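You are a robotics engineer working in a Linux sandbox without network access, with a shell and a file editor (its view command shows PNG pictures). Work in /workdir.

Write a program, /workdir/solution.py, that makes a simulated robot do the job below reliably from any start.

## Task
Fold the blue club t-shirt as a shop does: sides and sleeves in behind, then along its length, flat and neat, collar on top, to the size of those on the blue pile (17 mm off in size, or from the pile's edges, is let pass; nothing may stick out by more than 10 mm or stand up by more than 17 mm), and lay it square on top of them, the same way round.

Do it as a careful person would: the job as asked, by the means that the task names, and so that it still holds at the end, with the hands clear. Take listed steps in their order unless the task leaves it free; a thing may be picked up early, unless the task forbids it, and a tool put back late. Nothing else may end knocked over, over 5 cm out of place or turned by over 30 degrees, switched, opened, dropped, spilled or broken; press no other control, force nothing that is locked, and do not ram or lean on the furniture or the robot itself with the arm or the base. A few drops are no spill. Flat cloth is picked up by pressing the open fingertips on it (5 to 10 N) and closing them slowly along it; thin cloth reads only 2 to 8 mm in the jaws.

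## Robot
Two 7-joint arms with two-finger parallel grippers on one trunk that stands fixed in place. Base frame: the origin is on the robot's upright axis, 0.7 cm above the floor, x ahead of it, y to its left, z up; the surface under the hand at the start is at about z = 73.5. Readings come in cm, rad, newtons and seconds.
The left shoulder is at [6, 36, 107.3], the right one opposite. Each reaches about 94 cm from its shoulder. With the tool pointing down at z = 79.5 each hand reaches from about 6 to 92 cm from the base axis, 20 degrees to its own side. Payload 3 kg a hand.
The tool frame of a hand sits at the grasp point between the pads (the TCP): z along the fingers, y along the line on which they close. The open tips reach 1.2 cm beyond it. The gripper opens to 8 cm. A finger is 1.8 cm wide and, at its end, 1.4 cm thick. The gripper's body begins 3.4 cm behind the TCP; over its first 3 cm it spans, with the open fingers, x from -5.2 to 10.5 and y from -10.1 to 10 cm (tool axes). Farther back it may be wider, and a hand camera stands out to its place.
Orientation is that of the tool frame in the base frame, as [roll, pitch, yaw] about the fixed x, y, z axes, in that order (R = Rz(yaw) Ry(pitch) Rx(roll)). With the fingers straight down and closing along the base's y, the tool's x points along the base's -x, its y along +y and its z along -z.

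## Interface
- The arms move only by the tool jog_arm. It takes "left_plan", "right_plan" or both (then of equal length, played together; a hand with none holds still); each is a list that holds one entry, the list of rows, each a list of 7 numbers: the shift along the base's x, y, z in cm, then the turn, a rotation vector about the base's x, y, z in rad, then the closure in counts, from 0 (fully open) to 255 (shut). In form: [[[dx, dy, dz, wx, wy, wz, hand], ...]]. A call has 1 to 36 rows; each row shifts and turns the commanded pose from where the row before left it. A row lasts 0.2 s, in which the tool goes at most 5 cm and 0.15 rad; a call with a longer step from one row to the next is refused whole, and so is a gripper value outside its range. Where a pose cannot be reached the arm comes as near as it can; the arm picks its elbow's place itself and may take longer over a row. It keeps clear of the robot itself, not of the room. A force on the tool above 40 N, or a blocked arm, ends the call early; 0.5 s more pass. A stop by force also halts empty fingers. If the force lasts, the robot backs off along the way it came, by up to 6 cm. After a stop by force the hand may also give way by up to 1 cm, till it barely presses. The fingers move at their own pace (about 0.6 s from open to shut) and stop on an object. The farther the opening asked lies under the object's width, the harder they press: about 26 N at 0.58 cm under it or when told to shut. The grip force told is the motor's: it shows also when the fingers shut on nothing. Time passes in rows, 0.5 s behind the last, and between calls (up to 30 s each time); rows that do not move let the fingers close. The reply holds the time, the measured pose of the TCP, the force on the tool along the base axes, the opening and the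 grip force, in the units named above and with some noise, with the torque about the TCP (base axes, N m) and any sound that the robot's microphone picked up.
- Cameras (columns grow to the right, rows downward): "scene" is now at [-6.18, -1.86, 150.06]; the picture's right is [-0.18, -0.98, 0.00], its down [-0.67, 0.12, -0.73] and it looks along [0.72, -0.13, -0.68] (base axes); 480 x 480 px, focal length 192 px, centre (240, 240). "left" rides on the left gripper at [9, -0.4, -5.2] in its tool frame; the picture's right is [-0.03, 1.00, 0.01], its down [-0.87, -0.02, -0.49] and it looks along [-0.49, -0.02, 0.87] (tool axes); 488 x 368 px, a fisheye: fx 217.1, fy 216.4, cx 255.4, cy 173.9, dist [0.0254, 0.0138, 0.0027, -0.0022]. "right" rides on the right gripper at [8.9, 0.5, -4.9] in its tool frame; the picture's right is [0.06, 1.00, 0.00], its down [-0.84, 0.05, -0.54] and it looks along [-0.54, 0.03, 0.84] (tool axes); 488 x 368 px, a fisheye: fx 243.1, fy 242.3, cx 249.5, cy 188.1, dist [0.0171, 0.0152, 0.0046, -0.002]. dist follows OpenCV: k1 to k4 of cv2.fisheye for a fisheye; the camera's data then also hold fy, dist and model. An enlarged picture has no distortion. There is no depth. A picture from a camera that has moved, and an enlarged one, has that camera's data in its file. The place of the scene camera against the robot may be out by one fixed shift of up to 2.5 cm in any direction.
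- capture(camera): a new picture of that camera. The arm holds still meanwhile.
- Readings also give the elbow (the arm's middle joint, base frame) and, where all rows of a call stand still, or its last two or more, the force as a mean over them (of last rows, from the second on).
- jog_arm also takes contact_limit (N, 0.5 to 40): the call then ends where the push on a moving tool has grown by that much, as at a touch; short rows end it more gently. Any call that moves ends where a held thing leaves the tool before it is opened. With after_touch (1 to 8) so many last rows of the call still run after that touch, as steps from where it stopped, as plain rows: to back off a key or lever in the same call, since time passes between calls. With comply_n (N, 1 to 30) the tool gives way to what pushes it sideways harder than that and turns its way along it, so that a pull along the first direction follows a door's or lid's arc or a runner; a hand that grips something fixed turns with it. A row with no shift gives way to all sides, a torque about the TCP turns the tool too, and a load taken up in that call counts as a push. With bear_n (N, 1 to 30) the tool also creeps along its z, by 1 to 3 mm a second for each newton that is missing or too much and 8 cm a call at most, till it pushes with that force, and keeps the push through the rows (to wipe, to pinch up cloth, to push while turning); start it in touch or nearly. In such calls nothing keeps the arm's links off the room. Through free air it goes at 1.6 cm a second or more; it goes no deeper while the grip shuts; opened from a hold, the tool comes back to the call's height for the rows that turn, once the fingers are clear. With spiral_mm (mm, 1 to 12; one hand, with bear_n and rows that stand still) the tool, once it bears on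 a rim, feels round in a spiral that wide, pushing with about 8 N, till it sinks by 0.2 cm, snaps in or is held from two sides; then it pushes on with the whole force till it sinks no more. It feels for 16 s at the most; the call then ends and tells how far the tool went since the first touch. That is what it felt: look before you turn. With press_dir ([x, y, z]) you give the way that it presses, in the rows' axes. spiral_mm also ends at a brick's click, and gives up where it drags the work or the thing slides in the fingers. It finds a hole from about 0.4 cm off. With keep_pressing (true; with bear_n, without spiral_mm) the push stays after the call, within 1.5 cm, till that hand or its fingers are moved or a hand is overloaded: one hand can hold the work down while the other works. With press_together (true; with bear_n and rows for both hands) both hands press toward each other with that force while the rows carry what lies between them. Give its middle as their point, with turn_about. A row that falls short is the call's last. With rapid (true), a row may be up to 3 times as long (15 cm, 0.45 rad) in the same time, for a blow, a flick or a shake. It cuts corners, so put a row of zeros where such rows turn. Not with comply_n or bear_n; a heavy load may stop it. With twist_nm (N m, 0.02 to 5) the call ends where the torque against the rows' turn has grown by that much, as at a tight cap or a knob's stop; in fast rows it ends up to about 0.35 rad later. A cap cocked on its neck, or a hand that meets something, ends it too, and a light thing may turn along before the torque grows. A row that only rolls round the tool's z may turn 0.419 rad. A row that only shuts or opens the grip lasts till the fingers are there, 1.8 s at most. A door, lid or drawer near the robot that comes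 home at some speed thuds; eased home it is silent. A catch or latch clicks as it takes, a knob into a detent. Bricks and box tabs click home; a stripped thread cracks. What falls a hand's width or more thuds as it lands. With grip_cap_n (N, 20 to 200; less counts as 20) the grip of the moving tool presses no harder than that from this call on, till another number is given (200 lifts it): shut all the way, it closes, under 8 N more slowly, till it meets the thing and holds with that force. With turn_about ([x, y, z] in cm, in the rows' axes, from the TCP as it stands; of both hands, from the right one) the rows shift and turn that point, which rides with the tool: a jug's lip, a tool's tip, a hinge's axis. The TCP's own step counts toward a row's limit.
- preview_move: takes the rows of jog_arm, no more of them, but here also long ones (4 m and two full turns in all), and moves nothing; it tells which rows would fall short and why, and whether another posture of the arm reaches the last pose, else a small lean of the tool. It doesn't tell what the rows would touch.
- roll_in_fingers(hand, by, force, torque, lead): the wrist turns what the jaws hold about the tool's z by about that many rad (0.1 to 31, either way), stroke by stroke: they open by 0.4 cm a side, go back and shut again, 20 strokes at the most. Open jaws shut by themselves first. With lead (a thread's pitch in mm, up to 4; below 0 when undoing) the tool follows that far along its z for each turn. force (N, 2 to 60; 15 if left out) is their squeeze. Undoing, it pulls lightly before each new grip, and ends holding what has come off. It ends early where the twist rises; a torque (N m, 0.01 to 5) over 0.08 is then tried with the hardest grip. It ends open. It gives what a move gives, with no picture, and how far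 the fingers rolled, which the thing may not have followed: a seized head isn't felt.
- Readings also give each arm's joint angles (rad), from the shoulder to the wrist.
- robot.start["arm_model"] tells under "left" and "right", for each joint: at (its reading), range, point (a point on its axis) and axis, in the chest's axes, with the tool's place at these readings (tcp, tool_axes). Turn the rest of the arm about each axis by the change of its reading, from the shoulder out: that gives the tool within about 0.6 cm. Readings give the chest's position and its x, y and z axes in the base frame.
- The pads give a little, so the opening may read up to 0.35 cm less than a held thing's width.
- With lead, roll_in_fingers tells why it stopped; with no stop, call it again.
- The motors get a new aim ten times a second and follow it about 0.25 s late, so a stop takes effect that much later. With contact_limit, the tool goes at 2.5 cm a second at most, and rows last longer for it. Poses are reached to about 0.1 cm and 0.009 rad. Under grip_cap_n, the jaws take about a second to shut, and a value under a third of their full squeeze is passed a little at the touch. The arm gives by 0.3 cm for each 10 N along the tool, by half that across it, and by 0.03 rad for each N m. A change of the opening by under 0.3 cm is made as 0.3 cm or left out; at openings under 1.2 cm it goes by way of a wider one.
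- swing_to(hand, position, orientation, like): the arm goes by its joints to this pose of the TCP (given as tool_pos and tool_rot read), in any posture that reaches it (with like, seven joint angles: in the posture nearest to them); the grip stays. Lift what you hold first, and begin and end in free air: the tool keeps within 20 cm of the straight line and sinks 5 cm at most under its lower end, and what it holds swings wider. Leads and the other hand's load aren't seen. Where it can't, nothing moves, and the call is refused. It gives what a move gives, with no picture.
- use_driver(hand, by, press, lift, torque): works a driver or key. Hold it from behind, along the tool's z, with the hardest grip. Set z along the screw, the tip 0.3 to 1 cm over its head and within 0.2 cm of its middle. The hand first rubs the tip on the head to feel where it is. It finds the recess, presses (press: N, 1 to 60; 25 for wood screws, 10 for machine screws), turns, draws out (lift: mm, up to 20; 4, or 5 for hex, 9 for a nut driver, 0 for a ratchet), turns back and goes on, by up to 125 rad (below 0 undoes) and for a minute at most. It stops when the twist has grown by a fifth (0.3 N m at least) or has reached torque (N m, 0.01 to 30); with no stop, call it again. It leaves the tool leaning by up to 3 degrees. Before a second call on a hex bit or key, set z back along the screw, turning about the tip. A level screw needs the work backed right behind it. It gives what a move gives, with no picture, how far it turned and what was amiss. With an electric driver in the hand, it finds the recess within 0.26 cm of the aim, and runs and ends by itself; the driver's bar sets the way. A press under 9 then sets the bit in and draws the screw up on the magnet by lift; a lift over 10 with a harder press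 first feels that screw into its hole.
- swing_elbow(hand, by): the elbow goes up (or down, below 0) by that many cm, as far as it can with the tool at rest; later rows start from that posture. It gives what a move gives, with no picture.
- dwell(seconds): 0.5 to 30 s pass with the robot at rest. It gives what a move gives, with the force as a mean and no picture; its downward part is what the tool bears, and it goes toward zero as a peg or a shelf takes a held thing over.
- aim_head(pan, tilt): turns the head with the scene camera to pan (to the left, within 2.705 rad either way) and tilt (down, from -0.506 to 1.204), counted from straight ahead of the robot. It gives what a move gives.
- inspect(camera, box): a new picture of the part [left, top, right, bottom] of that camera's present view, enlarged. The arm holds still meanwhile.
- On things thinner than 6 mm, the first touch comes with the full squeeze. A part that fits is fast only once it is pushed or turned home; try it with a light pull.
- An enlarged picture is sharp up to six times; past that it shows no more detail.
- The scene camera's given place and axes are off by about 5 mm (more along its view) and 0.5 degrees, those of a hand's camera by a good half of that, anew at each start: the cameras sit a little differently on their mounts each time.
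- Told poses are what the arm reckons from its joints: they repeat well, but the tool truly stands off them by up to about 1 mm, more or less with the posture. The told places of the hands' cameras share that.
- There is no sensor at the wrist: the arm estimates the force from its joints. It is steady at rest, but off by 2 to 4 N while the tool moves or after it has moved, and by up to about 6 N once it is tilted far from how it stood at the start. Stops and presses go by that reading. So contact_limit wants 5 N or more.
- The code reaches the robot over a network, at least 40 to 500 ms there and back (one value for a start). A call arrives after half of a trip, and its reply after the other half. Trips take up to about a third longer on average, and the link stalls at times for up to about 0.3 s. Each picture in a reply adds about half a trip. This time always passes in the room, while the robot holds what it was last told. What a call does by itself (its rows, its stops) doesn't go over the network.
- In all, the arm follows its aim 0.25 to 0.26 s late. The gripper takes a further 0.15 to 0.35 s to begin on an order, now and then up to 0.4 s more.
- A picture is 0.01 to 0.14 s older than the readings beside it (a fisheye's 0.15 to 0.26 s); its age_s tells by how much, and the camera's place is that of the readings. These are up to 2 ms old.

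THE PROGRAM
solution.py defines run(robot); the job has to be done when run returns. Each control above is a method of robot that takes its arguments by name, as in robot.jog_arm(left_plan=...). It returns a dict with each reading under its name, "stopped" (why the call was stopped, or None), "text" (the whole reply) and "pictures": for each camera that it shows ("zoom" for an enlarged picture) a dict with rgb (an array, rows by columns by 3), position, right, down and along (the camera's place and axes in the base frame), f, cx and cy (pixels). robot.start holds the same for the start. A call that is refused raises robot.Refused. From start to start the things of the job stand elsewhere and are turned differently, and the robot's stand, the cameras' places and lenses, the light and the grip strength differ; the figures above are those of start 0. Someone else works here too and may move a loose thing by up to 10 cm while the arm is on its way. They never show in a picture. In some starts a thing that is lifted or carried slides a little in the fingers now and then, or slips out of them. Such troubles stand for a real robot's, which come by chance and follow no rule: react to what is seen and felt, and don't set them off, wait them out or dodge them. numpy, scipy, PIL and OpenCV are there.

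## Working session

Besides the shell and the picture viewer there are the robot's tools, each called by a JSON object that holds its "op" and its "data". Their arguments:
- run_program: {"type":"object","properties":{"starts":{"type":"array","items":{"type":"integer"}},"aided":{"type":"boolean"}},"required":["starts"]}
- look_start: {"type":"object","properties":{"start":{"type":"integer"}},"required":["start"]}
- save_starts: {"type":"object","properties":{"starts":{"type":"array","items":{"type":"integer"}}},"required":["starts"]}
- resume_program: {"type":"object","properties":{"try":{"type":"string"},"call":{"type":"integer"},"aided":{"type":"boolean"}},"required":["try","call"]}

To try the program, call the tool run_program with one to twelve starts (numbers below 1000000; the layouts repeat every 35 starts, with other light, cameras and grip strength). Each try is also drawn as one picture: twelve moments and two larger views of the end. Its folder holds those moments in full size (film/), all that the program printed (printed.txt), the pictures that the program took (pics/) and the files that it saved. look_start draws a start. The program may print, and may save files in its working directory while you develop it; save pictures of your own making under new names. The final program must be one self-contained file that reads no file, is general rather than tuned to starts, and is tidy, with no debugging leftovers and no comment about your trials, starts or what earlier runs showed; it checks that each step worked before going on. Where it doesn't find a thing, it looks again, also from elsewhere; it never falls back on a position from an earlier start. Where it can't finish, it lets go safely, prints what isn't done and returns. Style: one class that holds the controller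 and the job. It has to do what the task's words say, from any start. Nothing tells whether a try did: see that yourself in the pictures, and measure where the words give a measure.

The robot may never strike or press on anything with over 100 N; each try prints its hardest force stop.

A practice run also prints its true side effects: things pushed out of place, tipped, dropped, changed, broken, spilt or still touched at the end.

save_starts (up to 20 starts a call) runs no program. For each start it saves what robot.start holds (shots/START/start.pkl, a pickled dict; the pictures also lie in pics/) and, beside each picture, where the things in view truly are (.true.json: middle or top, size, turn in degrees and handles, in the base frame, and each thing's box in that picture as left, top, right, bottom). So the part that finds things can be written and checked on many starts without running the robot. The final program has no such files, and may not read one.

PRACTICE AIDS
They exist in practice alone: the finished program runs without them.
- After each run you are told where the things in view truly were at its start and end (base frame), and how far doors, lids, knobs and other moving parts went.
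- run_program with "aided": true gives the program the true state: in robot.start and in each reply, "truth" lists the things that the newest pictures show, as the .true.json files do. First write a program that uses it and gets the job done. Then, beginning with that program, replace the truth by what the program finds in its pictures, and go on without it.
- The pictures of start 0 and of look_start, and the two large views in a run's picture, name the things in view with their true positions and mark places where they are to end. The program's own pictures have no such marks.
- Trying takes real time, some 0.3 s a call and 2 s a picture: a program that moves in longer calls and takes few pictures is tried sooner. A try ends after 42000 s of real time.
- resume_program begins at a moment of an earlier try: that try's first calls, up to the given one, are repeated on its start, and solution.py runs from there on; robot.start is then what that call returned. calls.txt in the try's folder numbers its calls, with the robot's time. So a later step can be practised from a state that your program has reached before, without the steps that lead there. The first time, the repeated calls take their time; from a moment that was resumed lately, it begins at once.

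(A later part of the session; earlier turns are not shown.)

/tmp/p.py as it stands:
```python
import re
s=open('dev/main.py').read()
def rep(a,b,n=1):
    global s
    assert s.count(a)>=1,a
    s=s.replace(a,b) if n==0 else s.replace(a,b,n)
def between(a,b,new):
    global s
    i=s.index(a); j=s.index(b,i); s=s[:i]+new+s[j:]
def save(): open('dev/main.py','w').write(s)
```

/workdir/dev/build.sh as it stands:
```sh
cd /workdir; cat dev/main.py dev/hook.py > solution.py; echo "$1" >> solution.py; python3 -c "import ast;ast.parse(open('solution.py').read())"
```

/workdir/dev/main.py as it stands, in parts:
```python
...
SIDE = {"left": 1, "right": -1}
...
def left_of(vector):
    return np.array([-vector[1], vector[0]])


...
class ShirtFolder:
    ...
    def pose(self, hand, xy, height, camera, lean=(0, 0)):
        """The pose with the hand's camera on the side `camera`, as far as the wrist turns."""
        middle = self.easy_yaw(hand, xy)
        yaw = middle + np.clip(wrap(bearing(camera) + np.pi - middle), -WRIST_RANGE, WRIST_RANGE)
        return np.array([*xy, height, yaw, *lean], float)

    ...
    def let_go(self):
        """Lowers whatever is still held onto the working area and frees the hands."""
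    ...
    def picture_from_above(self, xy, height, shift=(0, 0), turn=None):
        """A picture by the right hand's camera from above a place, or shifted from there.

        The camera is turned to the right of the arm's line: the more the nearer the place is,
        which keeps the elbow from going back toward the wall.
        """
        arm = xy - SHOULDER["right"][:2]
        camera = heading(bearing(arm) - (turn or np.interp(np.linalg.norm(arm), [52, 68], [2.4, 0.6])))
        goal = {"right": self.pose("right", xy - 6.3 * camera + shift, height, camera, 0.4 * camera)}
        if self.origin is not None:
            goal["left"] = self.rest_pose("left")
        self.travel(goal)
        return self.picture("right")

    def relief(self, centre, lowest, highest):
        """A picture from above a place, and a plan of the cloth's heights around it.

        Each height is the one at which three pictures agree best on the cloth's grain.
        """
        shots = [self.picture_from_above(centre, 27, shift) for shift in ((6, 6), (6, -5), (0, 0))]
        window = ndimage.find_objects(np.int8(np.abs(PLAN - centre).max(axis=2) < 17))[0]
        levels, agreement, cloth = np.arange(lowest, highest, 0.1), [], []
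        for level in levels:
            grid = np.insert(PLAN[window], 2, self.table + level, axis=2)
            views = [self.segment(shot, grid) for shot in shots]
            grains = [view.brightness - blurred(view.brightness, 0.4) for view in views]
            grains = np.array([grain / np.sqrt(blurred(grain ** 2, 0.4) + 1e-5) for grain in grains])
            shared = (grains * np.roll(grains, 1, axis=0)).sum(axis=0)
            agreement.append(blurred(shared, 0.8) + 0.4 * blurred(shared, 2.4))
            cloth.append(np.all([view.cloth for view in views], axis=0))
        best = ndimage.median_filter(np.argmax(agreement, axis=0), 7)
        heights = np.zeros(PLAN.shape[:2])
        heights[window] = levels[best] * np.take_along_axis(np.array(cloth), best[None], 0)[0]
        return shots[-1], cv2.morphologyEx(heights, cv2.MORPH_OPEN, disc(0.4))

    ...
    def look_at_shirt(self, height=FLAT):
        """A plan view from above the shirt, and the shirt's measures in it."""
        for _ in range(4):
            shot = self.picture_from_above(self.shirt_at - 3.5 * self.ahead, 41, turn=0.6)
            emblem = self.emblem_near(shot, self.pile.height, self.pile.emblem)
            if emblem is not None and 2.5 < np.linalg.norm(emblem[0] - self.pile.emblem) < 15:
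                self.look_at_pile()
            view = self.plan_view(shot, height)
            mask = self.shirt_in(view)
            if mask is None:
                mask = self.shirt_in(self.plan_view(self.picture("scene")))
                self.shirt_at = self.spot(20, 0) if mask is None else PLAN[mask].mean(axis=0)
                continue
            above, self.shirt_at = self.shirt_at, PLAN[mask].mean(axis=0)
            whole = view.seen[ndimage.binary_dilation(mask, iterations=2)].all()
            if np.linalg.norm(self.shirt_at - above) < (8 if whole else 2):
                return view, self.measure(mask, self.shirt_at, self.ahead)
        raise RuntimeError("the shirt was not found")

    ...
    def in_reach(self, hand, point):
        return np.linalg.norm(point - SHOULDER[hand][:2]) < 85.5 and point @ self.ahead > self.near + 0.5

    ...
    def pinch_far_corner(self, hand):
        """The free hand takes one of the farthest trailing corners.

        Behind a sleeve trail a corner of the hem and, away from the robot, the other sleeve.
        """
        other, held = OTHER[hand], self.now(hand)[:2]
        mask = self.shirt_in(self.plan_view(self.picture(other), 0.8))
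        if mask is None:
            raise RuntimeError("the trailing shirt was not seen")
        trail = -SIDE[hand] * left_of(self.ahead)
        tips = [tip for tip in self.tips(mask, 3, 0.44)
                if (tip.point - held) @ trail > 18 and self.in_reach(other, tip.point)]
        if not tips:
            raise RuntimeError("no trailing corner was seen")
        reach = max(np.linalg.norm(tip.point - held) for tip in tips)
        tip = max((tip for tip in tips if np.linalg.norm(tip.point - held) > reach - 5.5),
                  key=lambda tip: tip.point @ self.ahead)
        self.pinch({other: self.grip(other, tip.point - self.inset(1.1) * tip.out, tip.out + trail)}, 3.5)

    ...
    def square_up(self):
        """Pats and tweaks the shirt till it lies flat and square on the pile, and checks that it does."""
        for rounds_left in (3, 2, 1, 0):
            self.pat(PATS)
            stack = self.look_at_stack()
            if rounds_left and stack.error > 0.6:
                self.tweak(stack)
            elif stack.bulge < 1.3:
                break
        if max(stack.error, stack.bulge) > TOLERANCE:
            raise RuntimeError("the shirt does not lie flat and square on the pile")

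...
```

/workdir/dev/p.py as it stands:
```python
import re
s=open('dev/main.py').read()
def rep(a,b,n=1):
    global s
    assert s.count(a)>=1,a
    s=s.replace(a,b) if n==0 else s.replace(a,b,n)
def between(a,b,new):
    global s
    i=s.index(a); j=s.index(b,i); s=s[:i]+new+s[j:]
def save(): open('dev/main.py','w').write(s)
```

```bash
cd /workdir && head -8 runs/049_start89/arm.txt | cut -c1-200; head -12 runs/049_start89/log.txt | cut -c1-250; for r in runs/04[6-9]_*; do echo $r $(sed -n 3p $r/arm.txt | cut -d'|' -f1) $(grep -m1 "> 1[0-9] " $r/log.txt | cut -c18-120); done
```

```text
2 jog_a t2.7 wall 99 [47.  23.  33.   0.  -0.2 -0. ] e[  8.  35. 140.] q[ 0.3 -0.2  0.   2.3  0.1  1.3  0.3] | [ 47.  -23.   33.    0.   -0.2  -0. ] e[  7. -35. 140.] q[ 0.1 -0.2  0.2  2.3  0.1  1.3  
9 jog_a t10.8 wall 29 [46.  24.6  4.9  0.  -0.  -0. ] e[ 23.  32. 135.] q[ 0.3  0.3  0.   2.6 -0.   0.2  0.3] | [ 47.  -23.   33.1   0.   -0.2  -0. ] e[  7. -35. 140.] q[ 0.1 -0.2  0.2  2.3  0.1  1.3 
10 jog_a t16.4 wall 29 [46.  24.6  1.7  0.  -0.  -0. ] e[ 25.  31. 133.] q[ 0.3  0.4  0.   2.6 -0.   0.1  0.3] | [ 47.  -23.   33.    0.   -0.2  -0. ] e[  7. -35. 140.] q[ 0.1 -0.2  0.2  2.3  0.1  1.3
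11 jog_a t20.9 wall 29 [56.  46.  30.1 -1.6 -0.  -0. ] e[ 12.  38. 139.] q[ 0.2 -0.1 -0.4  2.2 -0.   1.  -1.7] | [ 47.  -23.   32.6   0.   -0.2  -0. ] e[  7. -35. 140.] q[ 0.1 -0.2  0.2  2.3  0.1  1.3
12 jog_a t23.2 wall 29 [55.9 46.  30.  -1.6 -0.  -0. ] e[ 11.  38. 139.] q[ 0.2 -0.1 -0.4  2.2 -0.   1.  -1.7] | [ 57.8 -36.4  36.    0.7  -0.3  -0.2] e[ 17. -35. 138.] q[ 0.   0.1  0.1  1.8 -0.2  1.5
15 jog_a t27.1 wall 31 [55.9 46.  30.  -1.6 -0.  -0. ] e[ 11.  38. 139.] q[ 0.2 -0.1 -0.4  2.2 -0.   1.  -1.7] | [ 64.  -30.5  27.1   0.7  -0.3  -0.2] e[ 25. -34. 134.] q[ 0.1  0.4  0.1  1.7 -0.2  1.4
18 jog_a t30.9 wall 28 [55.9 46.  30.  -1.6 -0.  -0. ] e[ 11.  38. 139.] q[ 0.2 -0.1 -0.4  2.2 -0.   1.  -1.7] | [ 64.2 -41.4  26.9   0.7  -0.3  -0.2] e[ 25. -36. 134.] q[-0.   0.4  0.   1.7 -0.3  1.4
21 jog_a t33.9 wall 29 [55.9 46.  30.  -1.6 -0.  -0. ] e[ 11.  38. 139.] q[ 0.2 -0.1 -0.4  2.2 -0.   1.  -1.7] | [ 58.1 -36.5  27.    0.7  -0.3  -0.3] e[ 20. -35. 137.] q[ 0.   0.2  0.1  2.  -0.2  1.4
survey n0 t0 real0
      > 10 jog_arm stopped in row 24 (left hand): the force on the tool passed its limit at 40 N (the readings are from after the stop); the commande
    relief 1  n23 mid 3.6 med 3.4 max 4.4 [4. 2.]
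    table 73.98 yaw -4.8 near 24.5 mat 37.5 origin [38.5  1.6] pile c[ 53.1 -41.9] a-58.7 L21.8 W18.0 h3.60 e[ 53.  -40.3] ea-58.7
      swing 30 right [ 0.5 -0.4  0.3  2.4 -0.2  0.9 -2.3]
    look 32 c[49.3 -0.2] a4.2 L18.3 W21.8 area 348 flat/sl 0 0.502 0.562 off 2.4 open 0.24 top 7.3
    fit 0.44 axis 102 crease 0 hem 0 sleeves 0
pick n32 t49 real42 right
    pinch 39 diff 0.07 r [ 57.  -10.8   1.5] lean0.00 F5 w0.42 dt 9.5
draw_out n39 t62 real119 right
    pinch 46  l [59.8  1.3  1.4] lean0.01 F6 w0.35 dt 5.8
lay_hanging_side_out n46 t75 real347
runs/046_start36 7 jog_a t10.8 wall 21 [47.8 21.2 2.9 0. 0. 0. ] e[ 25. 31. 133.] q[ 0.2 0.4 0.1 2.5 -0.2 0.2 0.5] to the right forearm leant on something, up to 38 N
runs/046_start37 7 jog_a t13.2 wall 48 [49.7 10.8 0.9 0. -0. 0. ] e[ 28. 27. 130.] q[ 0.4 0.6 0.1 2.3 -0.2 0.3 0.7]
runs/046_start39 7 jog_a t11.4 wall 29 [40.5 29.5 2.8 -0. 0. -0. ] e[ 23. 33. 135.] q[ 0.1 0.3 0. 2.8 -0.1 0. 0.3]
runs/046_start40 7 jog_a t10.9 wall 19 [53.2 27.4 2.1 -0. 0. 0. ] e[ 28. 33. 131.] q[ 0.1 0.5 0. 2.4 -0.1 0.2 0.2]
runs/046_start43 7 jog_a t10.6 wall 28 [49.5 22.9 2.4 -0. -0. -0. ] e[ 26. 31. 132.] q[ 0.2 0.4 0.1 2.5 -0.1 0.2 0.4]
runs/046_start45 7 jog_a t11.6 wall 48 [41.2 13.1 2. -0. 0. 0. ] e[ 24. 27. 133.] q[ 0.4 0.4 0.1 2.6 -0.3 0.1 0.8]
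runs/046_start55 7 jog_a t11.9 wall 24 [44.7 26.9 1.9 0. -0. -0. ] e[ 25. 32. 134.] q[ 0.2 0.4 0. 2.7 -0.1 0.1 0.3]
runs/046_start57 7 jog_a t11.1 wall 16 [42.4 8. 3.1 -0. 0. -0. ] e[ 26. 29. 132.] q[ 0.2 0.5 0.3 2.5 -0.6 0.3 1.1]
runs/046_start60 7 jog_a t15.2 wall 21 [50.4 25.4 1.2 -0. -0. -0. ] e[ 28. 32. 132.] q[ 0.2 0.5 0.1 2.5 -0.1 0.2 0.3]
runs/046_start61 7 jog_a t12.4 wall 31 [47. 11.5 1.8 0. 0. 0. ] e[ 26. 26. 131.] q[ 0.4 0.5 0.1 2.4 -0.2 0.2 0.7]
runs/046_start65 7 jog_a t14.5 wall 27 [51.6 17.4 1.5 0. -0. 0. ] e[ 28. 29. 131.] q[ 0.3 0.5 0.1 2.4 -0.1 0.3 0.5]
runs/046_start68 7 jog_a t12.2 wall 34 [39.5 25.6 1.7 0. 0. 0. ] e[ 24. 32. 134.] q[ 0.2 0.3 -0. 2.8 -0.2 -0. 0.5]
runs/047_start40 10 jog_a t14.8 wall 19 [53.1 27.4 2.1 0. -0. -0. ] e[ 28. 33. 132.] q[ 0.1 0.5 0. 2.4 -0. 0.2 0.2]
runs/047_start57 10 jog_a t14.8 wall 16 [48.3 8. 3.1 0. 0. 0. ] e[ 28. 29. 131.] q[ 0.2 0.5 0.3 2.3 -0.5 0.4 0.9]
runs/047_start60 10 jog_a t19.9 wall 21 [50.5 25.4 1.2 0. -0. -0. ] e[ 27. 32. 132.] q[ 0.2 0.5 0.1 2.5 -0.1 0.2 0.3]
runs/047_start65 10 jog_a t19.2 wall 27 [51.8 17.4 1.5 0. 0. -0. ] e[ 28. 29. 131.] q[ 0.3 0.5 0.1 2.4 -0.1 0.3 0.5]
runs/048_start71 10 jog_a t14.0 wall 21 [47.8 21.2 2.9 0. 0. -0. ] e[ 25. 31. 133.] q[ 0.2 0.4 0.1 2.5 -0.2 0.2 0.5] m the right forearm leant on something, up to 19 N
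runs/048_start72 10 jog_a t17.6 wall 48 [49.3 11.3 0.9 0. -0. 0. ] e[ 27. 26. 130.] q[ 0.4 0.5 0.1 2.3 -0.1 0.3 0.6]
runs/048_start73 10 jog_a t16.1 wall 25 [41.4 30.8 2.8 -0. 0. 0. ] e[ 23. 34. 135.] q[ 0.1 0.3 0. 2.8 -0. 0. 0.2]
runs/048_start74 10 jog_a t14.5 wall 29 [41.1 29.4 2.8 -0. -0. -0. ] e[ 23. 34. 135.] q[ 0.1 0.3 0. 2.8 -0.1 0. 0.3]
runs/048_start75 10 jog_a t15.8 wall 21 [53.9 26.4 2.1 0. 0. 0. ] e[ 28. 33. 131.] q[ 0.1 0.5 0.1 2.4 -0.1 0.3 0.3]
runs/048_start76 10 jog_a t17.1 wall 19 [46.6 29. 2.7 0. -0. -0. ] e[ 25. 33. 134.] q[ 0.1 0.4 0. 2.6 -0.1 0.1 0.2]
runs/048_start77 10 jog_a t16.0 wall 23 [48.6 19.1 1.6 0. 0. -0. ] e[ 26. 29. 132.] q[ 0.3 0.5 0.1 2.5 -0.1 0.2 0.5]
runs/048_start79 10 jog_a t16.1 wall 21 [47. 31.6 1.4 -0. 0. 0. ] e[ 26. 34. 133.] q[ 0.1 0.4 0. 2.6 -0.1 0.1 0.1]
runs/048_start80 10 jog_a t19.3 wall 48 [41.3 13.2 2. -0. -0. 0. ] e[ 24. 27. 133.] q[ 0.4 0.4 0.1 2.6 -0.3 0.2 0.8]
runs/048_start81 10 jog_a t16.8 wall 45 [42.5 11.4 2.9 0. -0. 0. ] e[ 24. 27. 133.] q[ 0.4 0.4 0.1 2.5 -0.2 0.2 0.8]
runs/048_start87 10 jog_a t16.5 wall 16 [42.5 7.8 2.6 0. -0. -0. ] e[ 26. 29. 132.] q[ 0.2 0.5 0.4 2.4 -0.6 0.3 1.1]
runs/048_start92 10 jog_a t15.2 wall 16 [42.5 7.9 3.1 0. -0. 0. ] e[ 24. 27. 133.] q[ 0.4 0.4 0.2 2.5 -0.3 0.3 0.9]
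runs/049_start101 10 jog_a t15.9 wall 24 [53. 18.9 2.1 0. -0. -0. ] e[ 28. 30. 131.] q[ 0.2 0.5 0.1 2.3 -0.1 0.3 0.5]
runs/049_start103 10 jog_a t16.7 wall 34 [39.4 25.4 1.7 0. -0. 0. ] e[ 24. 31. 134.] q[ 0.3 0.3 -0. 2.8 -0.1 -0. 0.4]
runs/049_start104 10 jog_a t16.8 wall 41 [44.7 20.4 1.6 0. 0. -0. ] e[ 26. 30. 133.] q[ 0.3 0.4 0.1 2.6 -0.3 0.1 0.6]
runs/049_start106 10 jog_a t13.1 wall 22 [47.2 20.7 2.8 0. 0. 0. ] e[ 25. 31. 133.] q[ 0.2 0.4 0.1 2.6 -0.2 0.2 0.5]
runs/049_start111 10 jog_a t14.7 wall 20 [46.5 28.6 2.7 0. -0. -0. ] e[ 25. 33. 134.] q[ 0.2 0.4 0. 2.6 -0. 0.1 0.2]
runs/049_start115 10 jog_a t15.3 wall 48 [41.2 12.8 1.9 0. -0. 0. ] e[ 24. 27. 133.] q[ 0.4 0.4 0.1 2.6 -0.2 0.1 0.8]
runs/049_start82 10 jog_a t18.6 wall 29 [41.6 24.7 1.5 0. -0. -0. ] e[ 25. 31. 134.] q[ 0.2 0.4 0. 2.7 -0.2 0. 0.5]
runs/049_start89 10 jog_a t16.4 wall 29 [46. 24.6 1.7 0. -0. -0. ] e[ 25. 31. 133.] q[ 0.3 0.4 0. 2.6 -0. 0.1 0.3] m stopped in row 24 (left hand): the force on the tool passed its limit at 40 N (the readings are from
runs/049_start90 10 jog_a t16.4 wall 24 [44.6 26.9 1.9 -0. 0. 0. ] e[ 25. 33. 134.] q[ 0.2 0.4 0. 2.7 -0.2 0.1 0.4]
runs/049_start93 10 jog_a t16.6 wall 25 [46.6 28.9 2.9 -0. -0. -0. ] e[ 25. 33. 134.] q[ 0.1 0.4 0. 2.6 -0.1 0.1 0.2]
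```

```bash
cd /workdir && cat > /tmp/e.py <<'EOF'
exec(open('dev/p.py').read())
rep('''        """A picture by the right hand's camera from above a place, or shifted from there.

        The camera is turned to the right of the arm's line: the more the nearer the place is,
        which keeps the elbow from going back toward the wall.
        """''','''        """A picture by the right hand's camera from above a place, or shifted in the camera's axes.

        The camera is turned to the right of the arm's line: the more the nearer the place is,
        which keeps the elbow from going back toward the wall.
        """''')
rep('''        goal = {"right": self.pose("right", xy - 6.3 * camera + shift, height, camera, 0.4 * camera)}
''','''        xy = xy + (shift[0] - 6.3) * camera + shift[1] * left_of(camera)
        goal = {"right": self.pose("right", xy, height, camera, 0.4 * camera)}
''')
rep("for shift in ((6, 6), (6, -5), (0, 0))]","for shift in ((-4, 6), (-4, -5), (0, 0))]")
rep('''        if mask is None:
            raise RuntimeError("the trailing shirt was not seen")
        trail = -SIDE[hand] * left_of(self.ahead)
        tips = [tip for tip in self.tips(mask, 3, 0.44)
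                if (tip.point - held) @ trail > 18 and self.in_reach(other, tip.point)]
        if not tips:
''','''        trail = -SIDE[hand] * left_of(self.ahead)
        tips = [tip for tip in ([] if mask is None else self.tips(mask, 3, 0.44))
                if (tip.point - held) @ trail > 18 and self.in_reach(other, tip.point)]
        if not tips:
            self.let_go()
''')
rep("stack.error > 0.6:","stack.error > 0.85:")
save()
EOF
python3 /tmp/e.py; sh dev/build.sh "Dev.REAL=7200; Dev.REDO=staticmethod(lambda s: s.state['t']<470)"
```

```text
(no output)
```

{"op": "run_program", "data": {"starts": [120,121,122,123,124,125,126,127,128,129]}}

```text
start 120: the program ran to its end; ended at 658 s after 323 calls; force stops 0; side effects: none; picture: runs/050_start120/film.png
truly, at the start (base frame, cm): blue club t-shirt middle [57.1, -1.8, 77.1], its own corners (two of the hem, then the upper outer ends) [[58.8, -2.7, 74.6], [56.4, 3.5, 74.6], [54.8, 7.4, 75.0], [62.4, -10.1, 74.6]], the middle of its top edge [59.0, 9.6, 74.6], 24% lying open; blue washer tub middle [37.7, 45.9, 76.5], turned -68.0 degrees; pink leader spool middle [54.3, 46.6, 76.4], turned -91.0 degrees; folded club t-shirt middle [69.3, -31.5, 77.5]; folded club t-shirt middle [68.5, -31.7, 75.5]; red spare spool middle [47.4, 52.8, 76.4], turned -111.0 degrees; green cleaner bottle middle [68.9, 49.1, 79.1], turned -149.0 degrees; white swab tube middle [63.7, 56.0, 78.1], turned -60.0 degrees; purple wax stick middle [53.3, 59.2, 77.3], turned -140.0 degrees
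truly, at the end (base frame, cm): blue club t-shirt middle [67.5, -30.8, 78.7], its own corners (two of the hem, then the upper outer ends) [[75.6, -33.0, 78.2], [73.8, -36.7, 78.6], [70.0, -29.0, 78.4], [70.9, -32.7, 79.4]], the middle of its top edge [77.4, -37.4, 79.8], 28% lying open; pink leader spool middle [54.3, 46.6, 76.4], turned -91.0 degrees; green cleaner bottle middle [68.9, 49.1, 79.1], turned -149.0 degrees; white swab tube middle [63.7, 56.0, 78.1], turned -60.0 degrees; folded club t-shirt middle [69.2, -31.3, 76.9]; purple wax stick middle [53.3, 59.2, 77.3], turned -140.0 degrees; red spare spool middle [47.4, 52.8, 76.4], turned -111.0 degrees; folded club t-shirt middle [68.5, -31.6, 75.3]; amber oil dropper middle [57.9, 63.4, 78.7], turned -143.0 degrees; yellow grease jar middle [45.2, 61.2, 76.5], turned -84.0 degrees; blue washer tub middle [37.7, 45.9, 76.5], turned -68.0 degrees; orange bearing carton middle [36.7, 61.5, 76.6], turned -36.0 degrees

start 121: the program ran to its end; ended at 556 s after 257 calls; force stops 0; side effects: none; picture: runs/050_start121/film.png
truly, at the start (base frame, cm): blue club t-shirt middle [57.3, -0.5, 77.5], its own corners (two of the hem, then the upper outer ends) [[58.8, -1.7, 75.1], [57.3, 4.9, 75.1], [56.4, 9.0, 75.5], [61.3, -9.5, 75.0]], the middle of its top edge [60.8, 10.5, 75.1], 24% lying open; folded club t-shirt middle [61.7, -35.1, 77.9]; folded club t-shirt middle [60.9, -35.1, 75.9]; green cleaner bottle middle [55.0, 51.7, 79.6], turned -121.0 degrees; pink leader spool middle [48.3, 46.2, 76.9], turned -55.0 degrees; red spare spool middle [40.7, 43.9, 76.9], turned -71.0 degrees; white swab tube middle [58.6, 60.4, 78.6], turned -94.0 degrees; purple wax stick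 middle [44.9, 55.9, 77.8], turned -42.0 degrees; amber oil dropper middle [51.9, 59.9, 79.2], turned -38.0 degrees; blue washer tub middle [33.7, 49.3, 77.0], turned -24.0 degrees
truly, at the end (base frame, cm): blue club t-shirt middle [61.4, -33.3, 79.3], its own corners (two of the hem, then the upper outer ends) [[70.9, -37.9, 79.1], [67.0, -42.0, 79.8], [65.3, -31.3, 79.1], [61.3, -31.8, 78.7]], the middle of its top edge [68.5, -42.7, 79.9], 29% lying open; green cleaner bottle middle [55.0, 51.7, 79.6], turned -121.0 degrees; folded club t-shirt middle [61.6, -34.9, 77.5]; pink leader spool middle [48.3, 46.2, 76.9], turned -55.0 degrees; folded club t-shirt middle [60.8, -35.0, 75.8]; white swab tube middle [58.6, 60.4, 78.6], turned -94.0 degrees; amber oil dropper middle [51.9, 59.9, 79.2], turned -38.0 degrees; purple wax stick middle [44.9, 55.9, 77.8], turned -42.0 degrees; red spare spool middle [40.7, 43.9, 76.9], turned -71.0 degrees; blue washer tub middle [33.7, 49.3, 77.0], turned -24.0 degrees; yellow grease jar middle [34.9, 58.4, 77.0], turned -121.0 degrees; orange bearing carton middle [28.1, 56.4, 77.1], turned -82.0 degrees

start 122: the program ran to its end; ended at 578 s after 321 calls; force stops 0; side effects: none; picture: runs/050_start122/film.png
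truly, at the start (base frame, cm): blue club t-shirt middle [49.7, 25.7, 77.4], its own corners (two of the hem, then the upper outer ends) [[51.5, 24.9, 75.0], [48.2, 30.8, 75.0], [46.1, 34.4, 75.4], [56.1, 18.2, 74.9]], the middle of its top edge [49.9, 37.1, 75.0], 23% lying open; folded club t-shirt middle [65.1, -20.3, 77.8]; pink leader spool middle [42.8, 62.6, 76.8], turned -70.0 degrees; folded club t-shirt middle [64.6, -21.0, 75.8]; red spare spool middle [35.4, 61.5, 76.8], turned -88.0 degrees; green cleaner bottle middle [57.4, 72.0, 79.5], turned -60.0 degrees; amber oil dropper middle [42.6, 73.7, 79.1], turned -64.0 degrees; purple wax stick middle [36.1, 76.2, 77.7], turned -96.0 degrees; white swab tube middle [50.1, 81.5, 78.5], turned -34.0 degrees
truly, at the end (base frame, cm): blue club t-shirt middle [64.8, -20.3, 79.1], its own corners (two of the hem, then the upper outer ends) [[73.1, -17.0, 79.0], [72.4, -22.9, 78.4], [66.3, -21.5, 79.3], [70.1, -16.4, 79.1]], the middle of its top edge [74.4, -16.9, 79.2], 26% lying open; folded club t-shirt middle [64.9, -20.3, 77.3]; folded club t-shirt middle [64.6, -21.0, 75.7]; pink leader spool middle [42.8, 62.6, 76.8], turned -70.0 degrees; green cleaner bottle middle [57.4, 72.0, 79.5], turned -60.0 degrees; red spare spool middle [35.4, 61.5, 76.8], turned -88.0 degrees; amber oil dropper middle [42.6, 73.7, 79.1], turned -64.0 degrees; white swab tube middle [50.1, 81.5, 78.5], turned -34.0 degrees; purple wax stick middle [36.1, 76.2, 77.7], turned -96.0 degrees; blue washer tub middle [23.0, 62.3, 76.9], turned -37.0 degrees; yellow grease jar middle [29.0, 74.9, 76.9], turned -44.0 degrees

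start 123: the program ran to its end; ended at 1084 s after 496 calls; force stops 0; side effects: club tee is still touched; picture: runs/050_start123/film.png
truly, at the start (base frame, cm): blue club t-shirt middle [58.5, -6.8, 76.7], its own corners (two of the hem, then the upper outer ends) [[60.4, -7.0, 74.2], [55.7, -2.3, 74.2], [52.7, 0.7, 74.6], [66.7, -12.2, 74.2]], the middle of its top edge [55.6, 4.3, 74.2], 24% lying open; folded club t-shirt middle [56.0, -43.9, 77.1]; folded club t-shirt middle [56.4, -44.6, 75.1]; green cleaner bottle middle [72.7, 40.9, 78.7], turned -105.0 degrees; pink leader spool middle [56.1, 43.2, 76.0], turned -101.0 degrees; red spare spool middle [48.9, 39.8, 76.0], turned -61.0 degrees; amber oil dropper middle [65.4, 51.5, 78.3], turned -93.0 degrees; purple wax stick middle [56.1, 51.5, 76.9], turned -70.0 degrees; blue washer tub middle [40.9, 42.2, 76.1], turned -147.0 degrees; yellow grease jar middle [50.4, 51.0, 76.1], turned -93.0 degrees; white swab tube middle [75.3, 52.8, 77.7], turned -115.0 degrees
truly, at the end (base frame, cm): blue club t-shirt middle [57.5, 12.9, 79.6], its own corners (two of the hem, then the upper outer ends) [[56.2, 17.1, 74.3], [56.4, -7.9, 74.3], [58.6, -5.8, 74.6], [58.8, 31.5, 95.5]], the middle of its top edge [65.0, 18.0, 78.7], 33% lying open; pink leader spool middle [56.1, 43.2, 76.0], turned -101.0 degrees; red spare spool middle [48.9, 39.8, 76.0], turned -61.0 degrees; green cleaner bottle middle [72.7, 40.9, 78.7], turned -105.0 degrees; purple wax stick middle [56.1, 51.5, 76.9], turned -70.0 degrees; blue washer tub middle [40.9, 42.2, 76.1], turned -147.0 degrees; amber oil dropper middle [65.4, 51.5, 78.3], turned -93.0 degrees; yellow grease jar middle [50.4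, 51.0, 76.1], turned -93.0 degrees; orange bearing carton middle [42.6, 50.9, 76.2], turned -131.0 degrees; white swab tube middle [75.3, 52.8, 77.7], turned -115.0 degrees; folded club t-shirt middle [56.0, -43.9, 77.1]; folded club t-shirt middle [56.4, -44.6, 75.1]

start 124: the program ran to its end; ended at 1183 s after 628 calls; force stops 4, the hardest at 40 N; side effects: club tee is still touched; picture: runs/050_start124/film.png
truly, at the start (base frame, cm): blue club t-shirt middle [50.5, -0.9, 76.6], its own corners (two of the hem, then the upper outer ends) [[52.1, -2.0, 74.1], [50.1, 4.4, 74.1], [48.8, 8.4, 74.5], [55.2, -9.6, 74.1]], the middle of its top edge [53.1, 10.3, 74.1], 24% lying open; folded club t-shirt middle [52.8, -42.1, 77.0]; green cleaner bottle middle [65.6, 42.5, 78.6], turned -50.0 degrees; folded club t-shirt middle [52.0, -41.9, 75.0]; pink leader spool middle [49.5, 43.6, 75.9], turned -112.0 degrees; amber oil dropper middle [56.7, 47.0, 78.2], turned -106.0 degrees; red spare spool middle [42.3, 44.0, 75.9], turned -99.0 degrees; blue washer tub middle [35.9, 40.2, 76.0], turned -125.0 degrees; white swab tube middle [60.5, 52.0, 77.6], turned -140.0 degrees; purple wax stick middle [50.0, 51.2, 76.8], turned -76.0 degrees
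truly, at the end (base frame, cm): blue club t-shirt middle [52.6, -14.9, 101.7], its own corners (two of the hem, then the upper outer ends) [[53.2, -11.3, 126.6], [45.8, -7.9, 102.9], [54.7, -21.2, 79.5], [58.0, -18.1, 96.8]], the middle of its top edge [51.1, -17.1, 87.0], 10% lying open; folded club t-shirt middle [52.7, -41.9, 76.6]; folded club t-shirt middle [52.0, -41.9, 74.8]

start 125: the program ran to its end; ended at 1082 s after 589 calls; force stops 0; side effects: none; picture: runs/050_start125/film.png
truly, at the start (base frame, cm): blue club t-shirt middle [49.6, -3.4, 76.8], its own corners (two of the hem, then the upper outer ends) [[51.5, -3.9, 74.3], [47.6, 1.5, 74.3], [45.2, 5.0, 74.7], [56.8, -10.2, 74.3]], the middle of its top edge [48.7, 8.1, 74.3], 24% lying open; folded club t-shirt middle [54.5, -38.9, 77.2]; pink leader spool middle [59.1, 42.8, 76.1], turned -134.0 degrees; folded club t-shirt middle [54.4, -39.7, 75.2]; green cleaner bottle middle [70.2, 47.3, 78.8], turned -68.0 degrees; red spare spool middle [54.9, 50.1, 76.1], turned -126.0 degrees; amber oil dropper middle [59.6, 54.1, 78.4], turned -92.0 degrees; blue washer tub middle [36.9, 49.4, 76.2], turned -146.0 degrees; purple wax stick middle [53.6, 56.2, 77.0], turned -119.0 degrees; yellow grease jar middle [48.0, 56.2, 76.2], turned -64.0 degrees
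truly, at the end (base frame, cm): blue club t-shirt middle [52.8, -40.6, 78.3], its own corners (two of the hem, then the upper outer ends) [[57.4, -33.5, 77.7], [60.8, -35.6, 78.3], [52.9, -38.9, 77.8], [58.5, -42.5, 79.4]], the middle of its top edge [64.3, -34.4, 78.5], 29% lying open; pink leader spool middle [59.1, 42.8, 76.1], turned -134.0 degrees; folded club t-shirt middle [54.3, -39.0, 76.5]; green cleaner bottle middle [70.2, 47.3, 78.8], turned -68.0 degrees; folded club t-shirt middle [54.4, -39.8, 75.0]; red spare spool middle [54.9, 50.1, 76.1], turned -126.0 degrees; amber oil dropper middle [59.6, 54.1, 78.4], turned -92.0 degrees; purple wax stick middle [53.6, 56.2, 77.0], turned -119.0 degrees; white swab tube middle [70.9, 56.8, 77.8], turned -76.0 degrees; yellow grease jar middle [48.0, 56.2, 76.2], turned -64.0 degrees; blue washer tub middle [36.9, 49.4, 76.2], turned -146.0 degrees; orange bearing carton middle [37.2, 56.6, 76.3], turned -80.0 degrees

start 126: the program ran to its end; ended at 509 s after 282 calls; force stops 0; side effects: none; picture: runs/050_start126/film.png
truly, at the start (base frame, cm): blue club t-shirt middle [66.9, -7.3, 76.8], its own corners (two of the hem, then the upper outer ends) [[68.5, -8.3, 74.4], [66.2, -2.0, 74.4], [64.7, 1.9, 74.8], [72.1, -15.7, 74.3]], the middle of its top edge [68.9, 4.0, 74.4], 24% lying open; folded club t-shirt middle [66.8, -37.0, 77.2]; folded club t-shirt middle [66.0, -37.3, 75.2]; pink leader spool middle [61.3, 36.0, 76.2], turned -56.0 degrees; green cleaner bottle middle [72.8, 40.3, 78.9], turned -61.0 degrees; red spare spool middle [51.1, 38.1, 76.2], turned -128.0 degrees; amber oil dropper middle [61.6, 48.3, 78.5], turned -121.0 degrees
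truly, at the end (base frame, cm): blue club t-shirt middle [65.5, -36.0, 78.6], its own corners (two of the hem, then the upper outer ends) [[74.0, -38.4, 78.5], [72.7, -42.7, 78.5], [69.2, -35.1, 78.3], [67.3, -37.7, 79.3]], the middle of its top edge [76.1, -41.7, 78.5], 27% lying open; pink leader spool middle [61.3, 36.0, 76.2], turned -56.0 degrees; amber oil dropper middle [61.6, 48.3, 78.5], turned -121.0 degrees; folded club t-shirt middle [66.6, -36.9, 76.8]; red spare spool middle [51.1, 38.1, 76.2], turned -128.0 degrees; purple wax stick middle [52.5, 48.1, 77.1], turned -33.0 degrees; green cleaner bottle middle [72.8, 40.3, 78.9], turned -61.0 degrees; folded club t-shirt middle [66.0, -37.3, 75.1]; white swab tube middle [60.8, 54.1, 77.9], turned -23.0 degrees; yellow grease jar middle [45.3, 49.9, 76.3], turned -71.0 degrees; blue washer tub middle [38.1, 38.9, 76.3], turned -97.0 degrees; orange bearing carton middle [37.6, 48.3, 76.4], turned -102.0 degrees

start 127: the program ran to its end; ended at 513 s after 247 calls; force stops 0; side effects: none; picture: runs/050_start127/film.png
truly, at the start (base frame, cm): blue club t-shirt middle [47.2, 22.2, 77.7], its own corners (two of the hem, then the upper outer ends) [[49.1, 22.1, 75.2], [44.2, 26.6, 75.2], [41.0, 29.3, 75.6], [55.7, 17.2, 75.2]], the middle of its top edge [43.7, 33.1, 75.3], 24% lying open; green cleaner bottle middle [50.0, 64.1, 79.7], turned -95.0 degrees; pink leader spool middle [41.0, 64.4, 77.0], turned -78.0 degrees; amber oil dropper middle [44.2, 71.3, 79.3], turned -88.0 degrees; red spare spool middle [31.7, 65.1, 77.0], turned -105.0 degrees; purple wax stick middle [36.5, 73.1, 77.9], turned -51.0 degrees; folded club t-shirt middle [56.3, -26.1,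 78.1]; blue washer tub middle [22.9, 61.7, 77.1], turned -44.0 degrees; folded club t-shirt middle [55.9, -26.8, 76.1]; white swab tube middle [43.9, 79.0, 78.7], turned -63.0 degrees; yellow grease jar middle [29.6, 74.3, 77.1], turned -45.0 degrees
truly, at the end (base frame, cm): blue club t-shirt middle [55.2, -26.6, 79.4], its own corners (two of the hem, then the upper outer ends) [[63.3, -19.4, 79.4], [63.2, -25.6, 79.2], [58.9, -21.3, 79.7], [58.9, -31.2, 80.0]], the middle of its top edge [66.6, -22.9, 79.6], 29% lying open; folded club t-shirt middle [56.2, -26.1, 77.5]; folded club t-shirt middle [55.9, -26.8, 75.9]; green cleaner bottle middle [50.0, 64.1, 79.7], turned -95.0 degrees; pink leader spool middle [41.0, 64.4, 77.0], turned -78.0 degrees; amber oil dropper middle [44.2, 71.3, 79.3], turned -88.0 degrees; red spare spool middle [31.7, 65.1, 77.0], turned -105.0 degrees; purple wax stick middle [36.5, 73.1, 77.9], turned -51.0 degrees; white swab tube middle [43.9, 79.0, 78.7], turned -63.0 degrees

start 128: the program ran to its end; ended at 486 s after 255 calls; force stops 1, the hardest at 40 N; side effects: none; picture: runs/050_start128/film.png
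truly, at the start (base frame, cm): blue club t-shirt middle [51.0, 2.1, 77.7], its own corners (two of the hem, then the upper outer ends) [[52.7, 1.3, 75.2], [49.8, 7.3, 75.3], [47.9, 11.1, 75.7], [56.9, -5.8, 75.2]], the middle of its top edge [51.9, 13.5, 75.3], 24% lying open; folded club t-shirt middle [46.4, -31.1, 78.1]; folded club t-shirt middle [46.0, -31.8, 76.1]; pink leader spool middle [59.6, 39.1, 77.0], turned -70.0 degrees; green cleaner bottle middle [70.3, 40.1, 79.7], turned -55.0 degrees; red spare spool middle [47.7, 41.9, 77.0], turned -64.0 degrees; blue washer tub middle [41.8, 45.1, 77.1], turned -100.0 degrees; white swab tube middle [73.0, 51.1, 78.7], turned -70.0 degrees; purple wax stick middle [54.0, 54.1, 77.9], turned -153.0 degrees; yellow grease jar middle [45.2, 51.4, 77.1], turned -105.0 degrees; amber oil dropper middle [61.8, 57.0, 79.3], turned -106.0 degrees
truly, at the end (base frame, cm): blue club t-shirt middle [44.2, -31.7, 79.4], its own corners (two of the hem, then the upper outer ends) [[51.1, -27.2, 79.0], [52.3, -32.3, 79.0], [44.7, -26.8, 79.3], [47.2, -34.9, 79.7]], the middle of its top edge [56.3, -32.1, 80.3], 27% lying open; pink leader spool middle [59.6, 39.1, 77.0], turned -70.0 degrees; green cleaner bottle middle [70.3, 40.1, 79.7], turned -55.0 degrees; purple wax stick middle [54.0, 54.1, 77.9], turned -153.0 degrees; red spare spool middle [47.7, 41.9, 77.0], turned -64.0 degrees; folded club t-shirt middle [46.1, -31.2, 77.6]; amber oil dropper middle [61.8, 57.0, 79.3], turned -106.0 degrees; white swab tube middle [73.0, 51.1, 78.7], turned -70.0 degrees; folded club t-shirt middle [45.9, -31.8, 75.9]; yellow grease jar middle [45.2, 51.4, 77.1], turned -105.0 degrees; blue washer tub middle [41.8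, 45.1, 77.1], turned -100.0 degrees; orange bearing carton middle [37.9, 58.2, 77.2], turned -92.0 degrees

start 129: the program ran to its end; ended at 498 s after 287 calls; force stops 0; side effects: none; picture: runs/050_start129/film.png
truly, at the start (base frame, cm): blue club t-shirt middle [61.7, 7.6, 76.7], its own corners (two of the hem, then the upper outer ends) [[63.5, 7.0, 74.2], [60.0, 12.6, 74.3], [57.7, 16.2, 74.7], [68.5, 0.4, 74.2]], the middle of its top edge [61.4, 19.1, 74.3], 24% lying open; blue washer tub middle [46.9, 48.0, 76.1], turned -77.0 degrees; pink leader spool middle [65.9, 44.0, 76.0], turned -120.0 degrees; folded club t-shirt middle [59.1, -39.0, 77.1]; red spare spool middle [57.1, 48.1, 76.0], turned -117.0 degrees; folded club t-shirt middle [59.1, -39.8, 75.1]; green cleaner bottle middle [74.4, 43.4, 78.7], turned -99.0 degrees
truly, at the end (base frame, cm): blue club t-shirt middle [58.6, -39.3, 78.2], its own corners (two of the hem, then the upper outer ends) [[63.9, -30.6, 78.2], [68.3, -33.3, 78.1], [58.1, -36.4, 78.3], [60.6, -38.6, 78.5]], the middle of its top edge [66.4, -32.0, 78.4], 27% lying open; folded club t-shirt middle [59.0, -39.1, 76.5]; pink leader spool middle [65.9, 44.0, 76.0], turned -120.0 degrees; red spare spool middle [57.1, 48.1, 76.0], turned -117.0 degrees; folded club t-shirt middle [59.1, -39.8, 74.9]; green cleaner bottle middle [74.4, 43.4, 78.7], turned -99.0 degrees; blue washer tub middle [46.9, 48.0, 76.1], turned -77.0 degrees; yellow grease jar middle [56.3, 56.3, 76.1], turned -80.0 degrees; purple wax stick middle [63.8, 57.0, 76.9], turned -110.0 degrees; amber oil dropper middle [68.2, 60.6, 78.3], turned -82.0 degrees; orange bearing carton middle [49.3, 63.2, 76.2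], turned -88.0 degrees; white swab tube middle [78.7, 59.3, 77.7], turned -104.0 degrees
```

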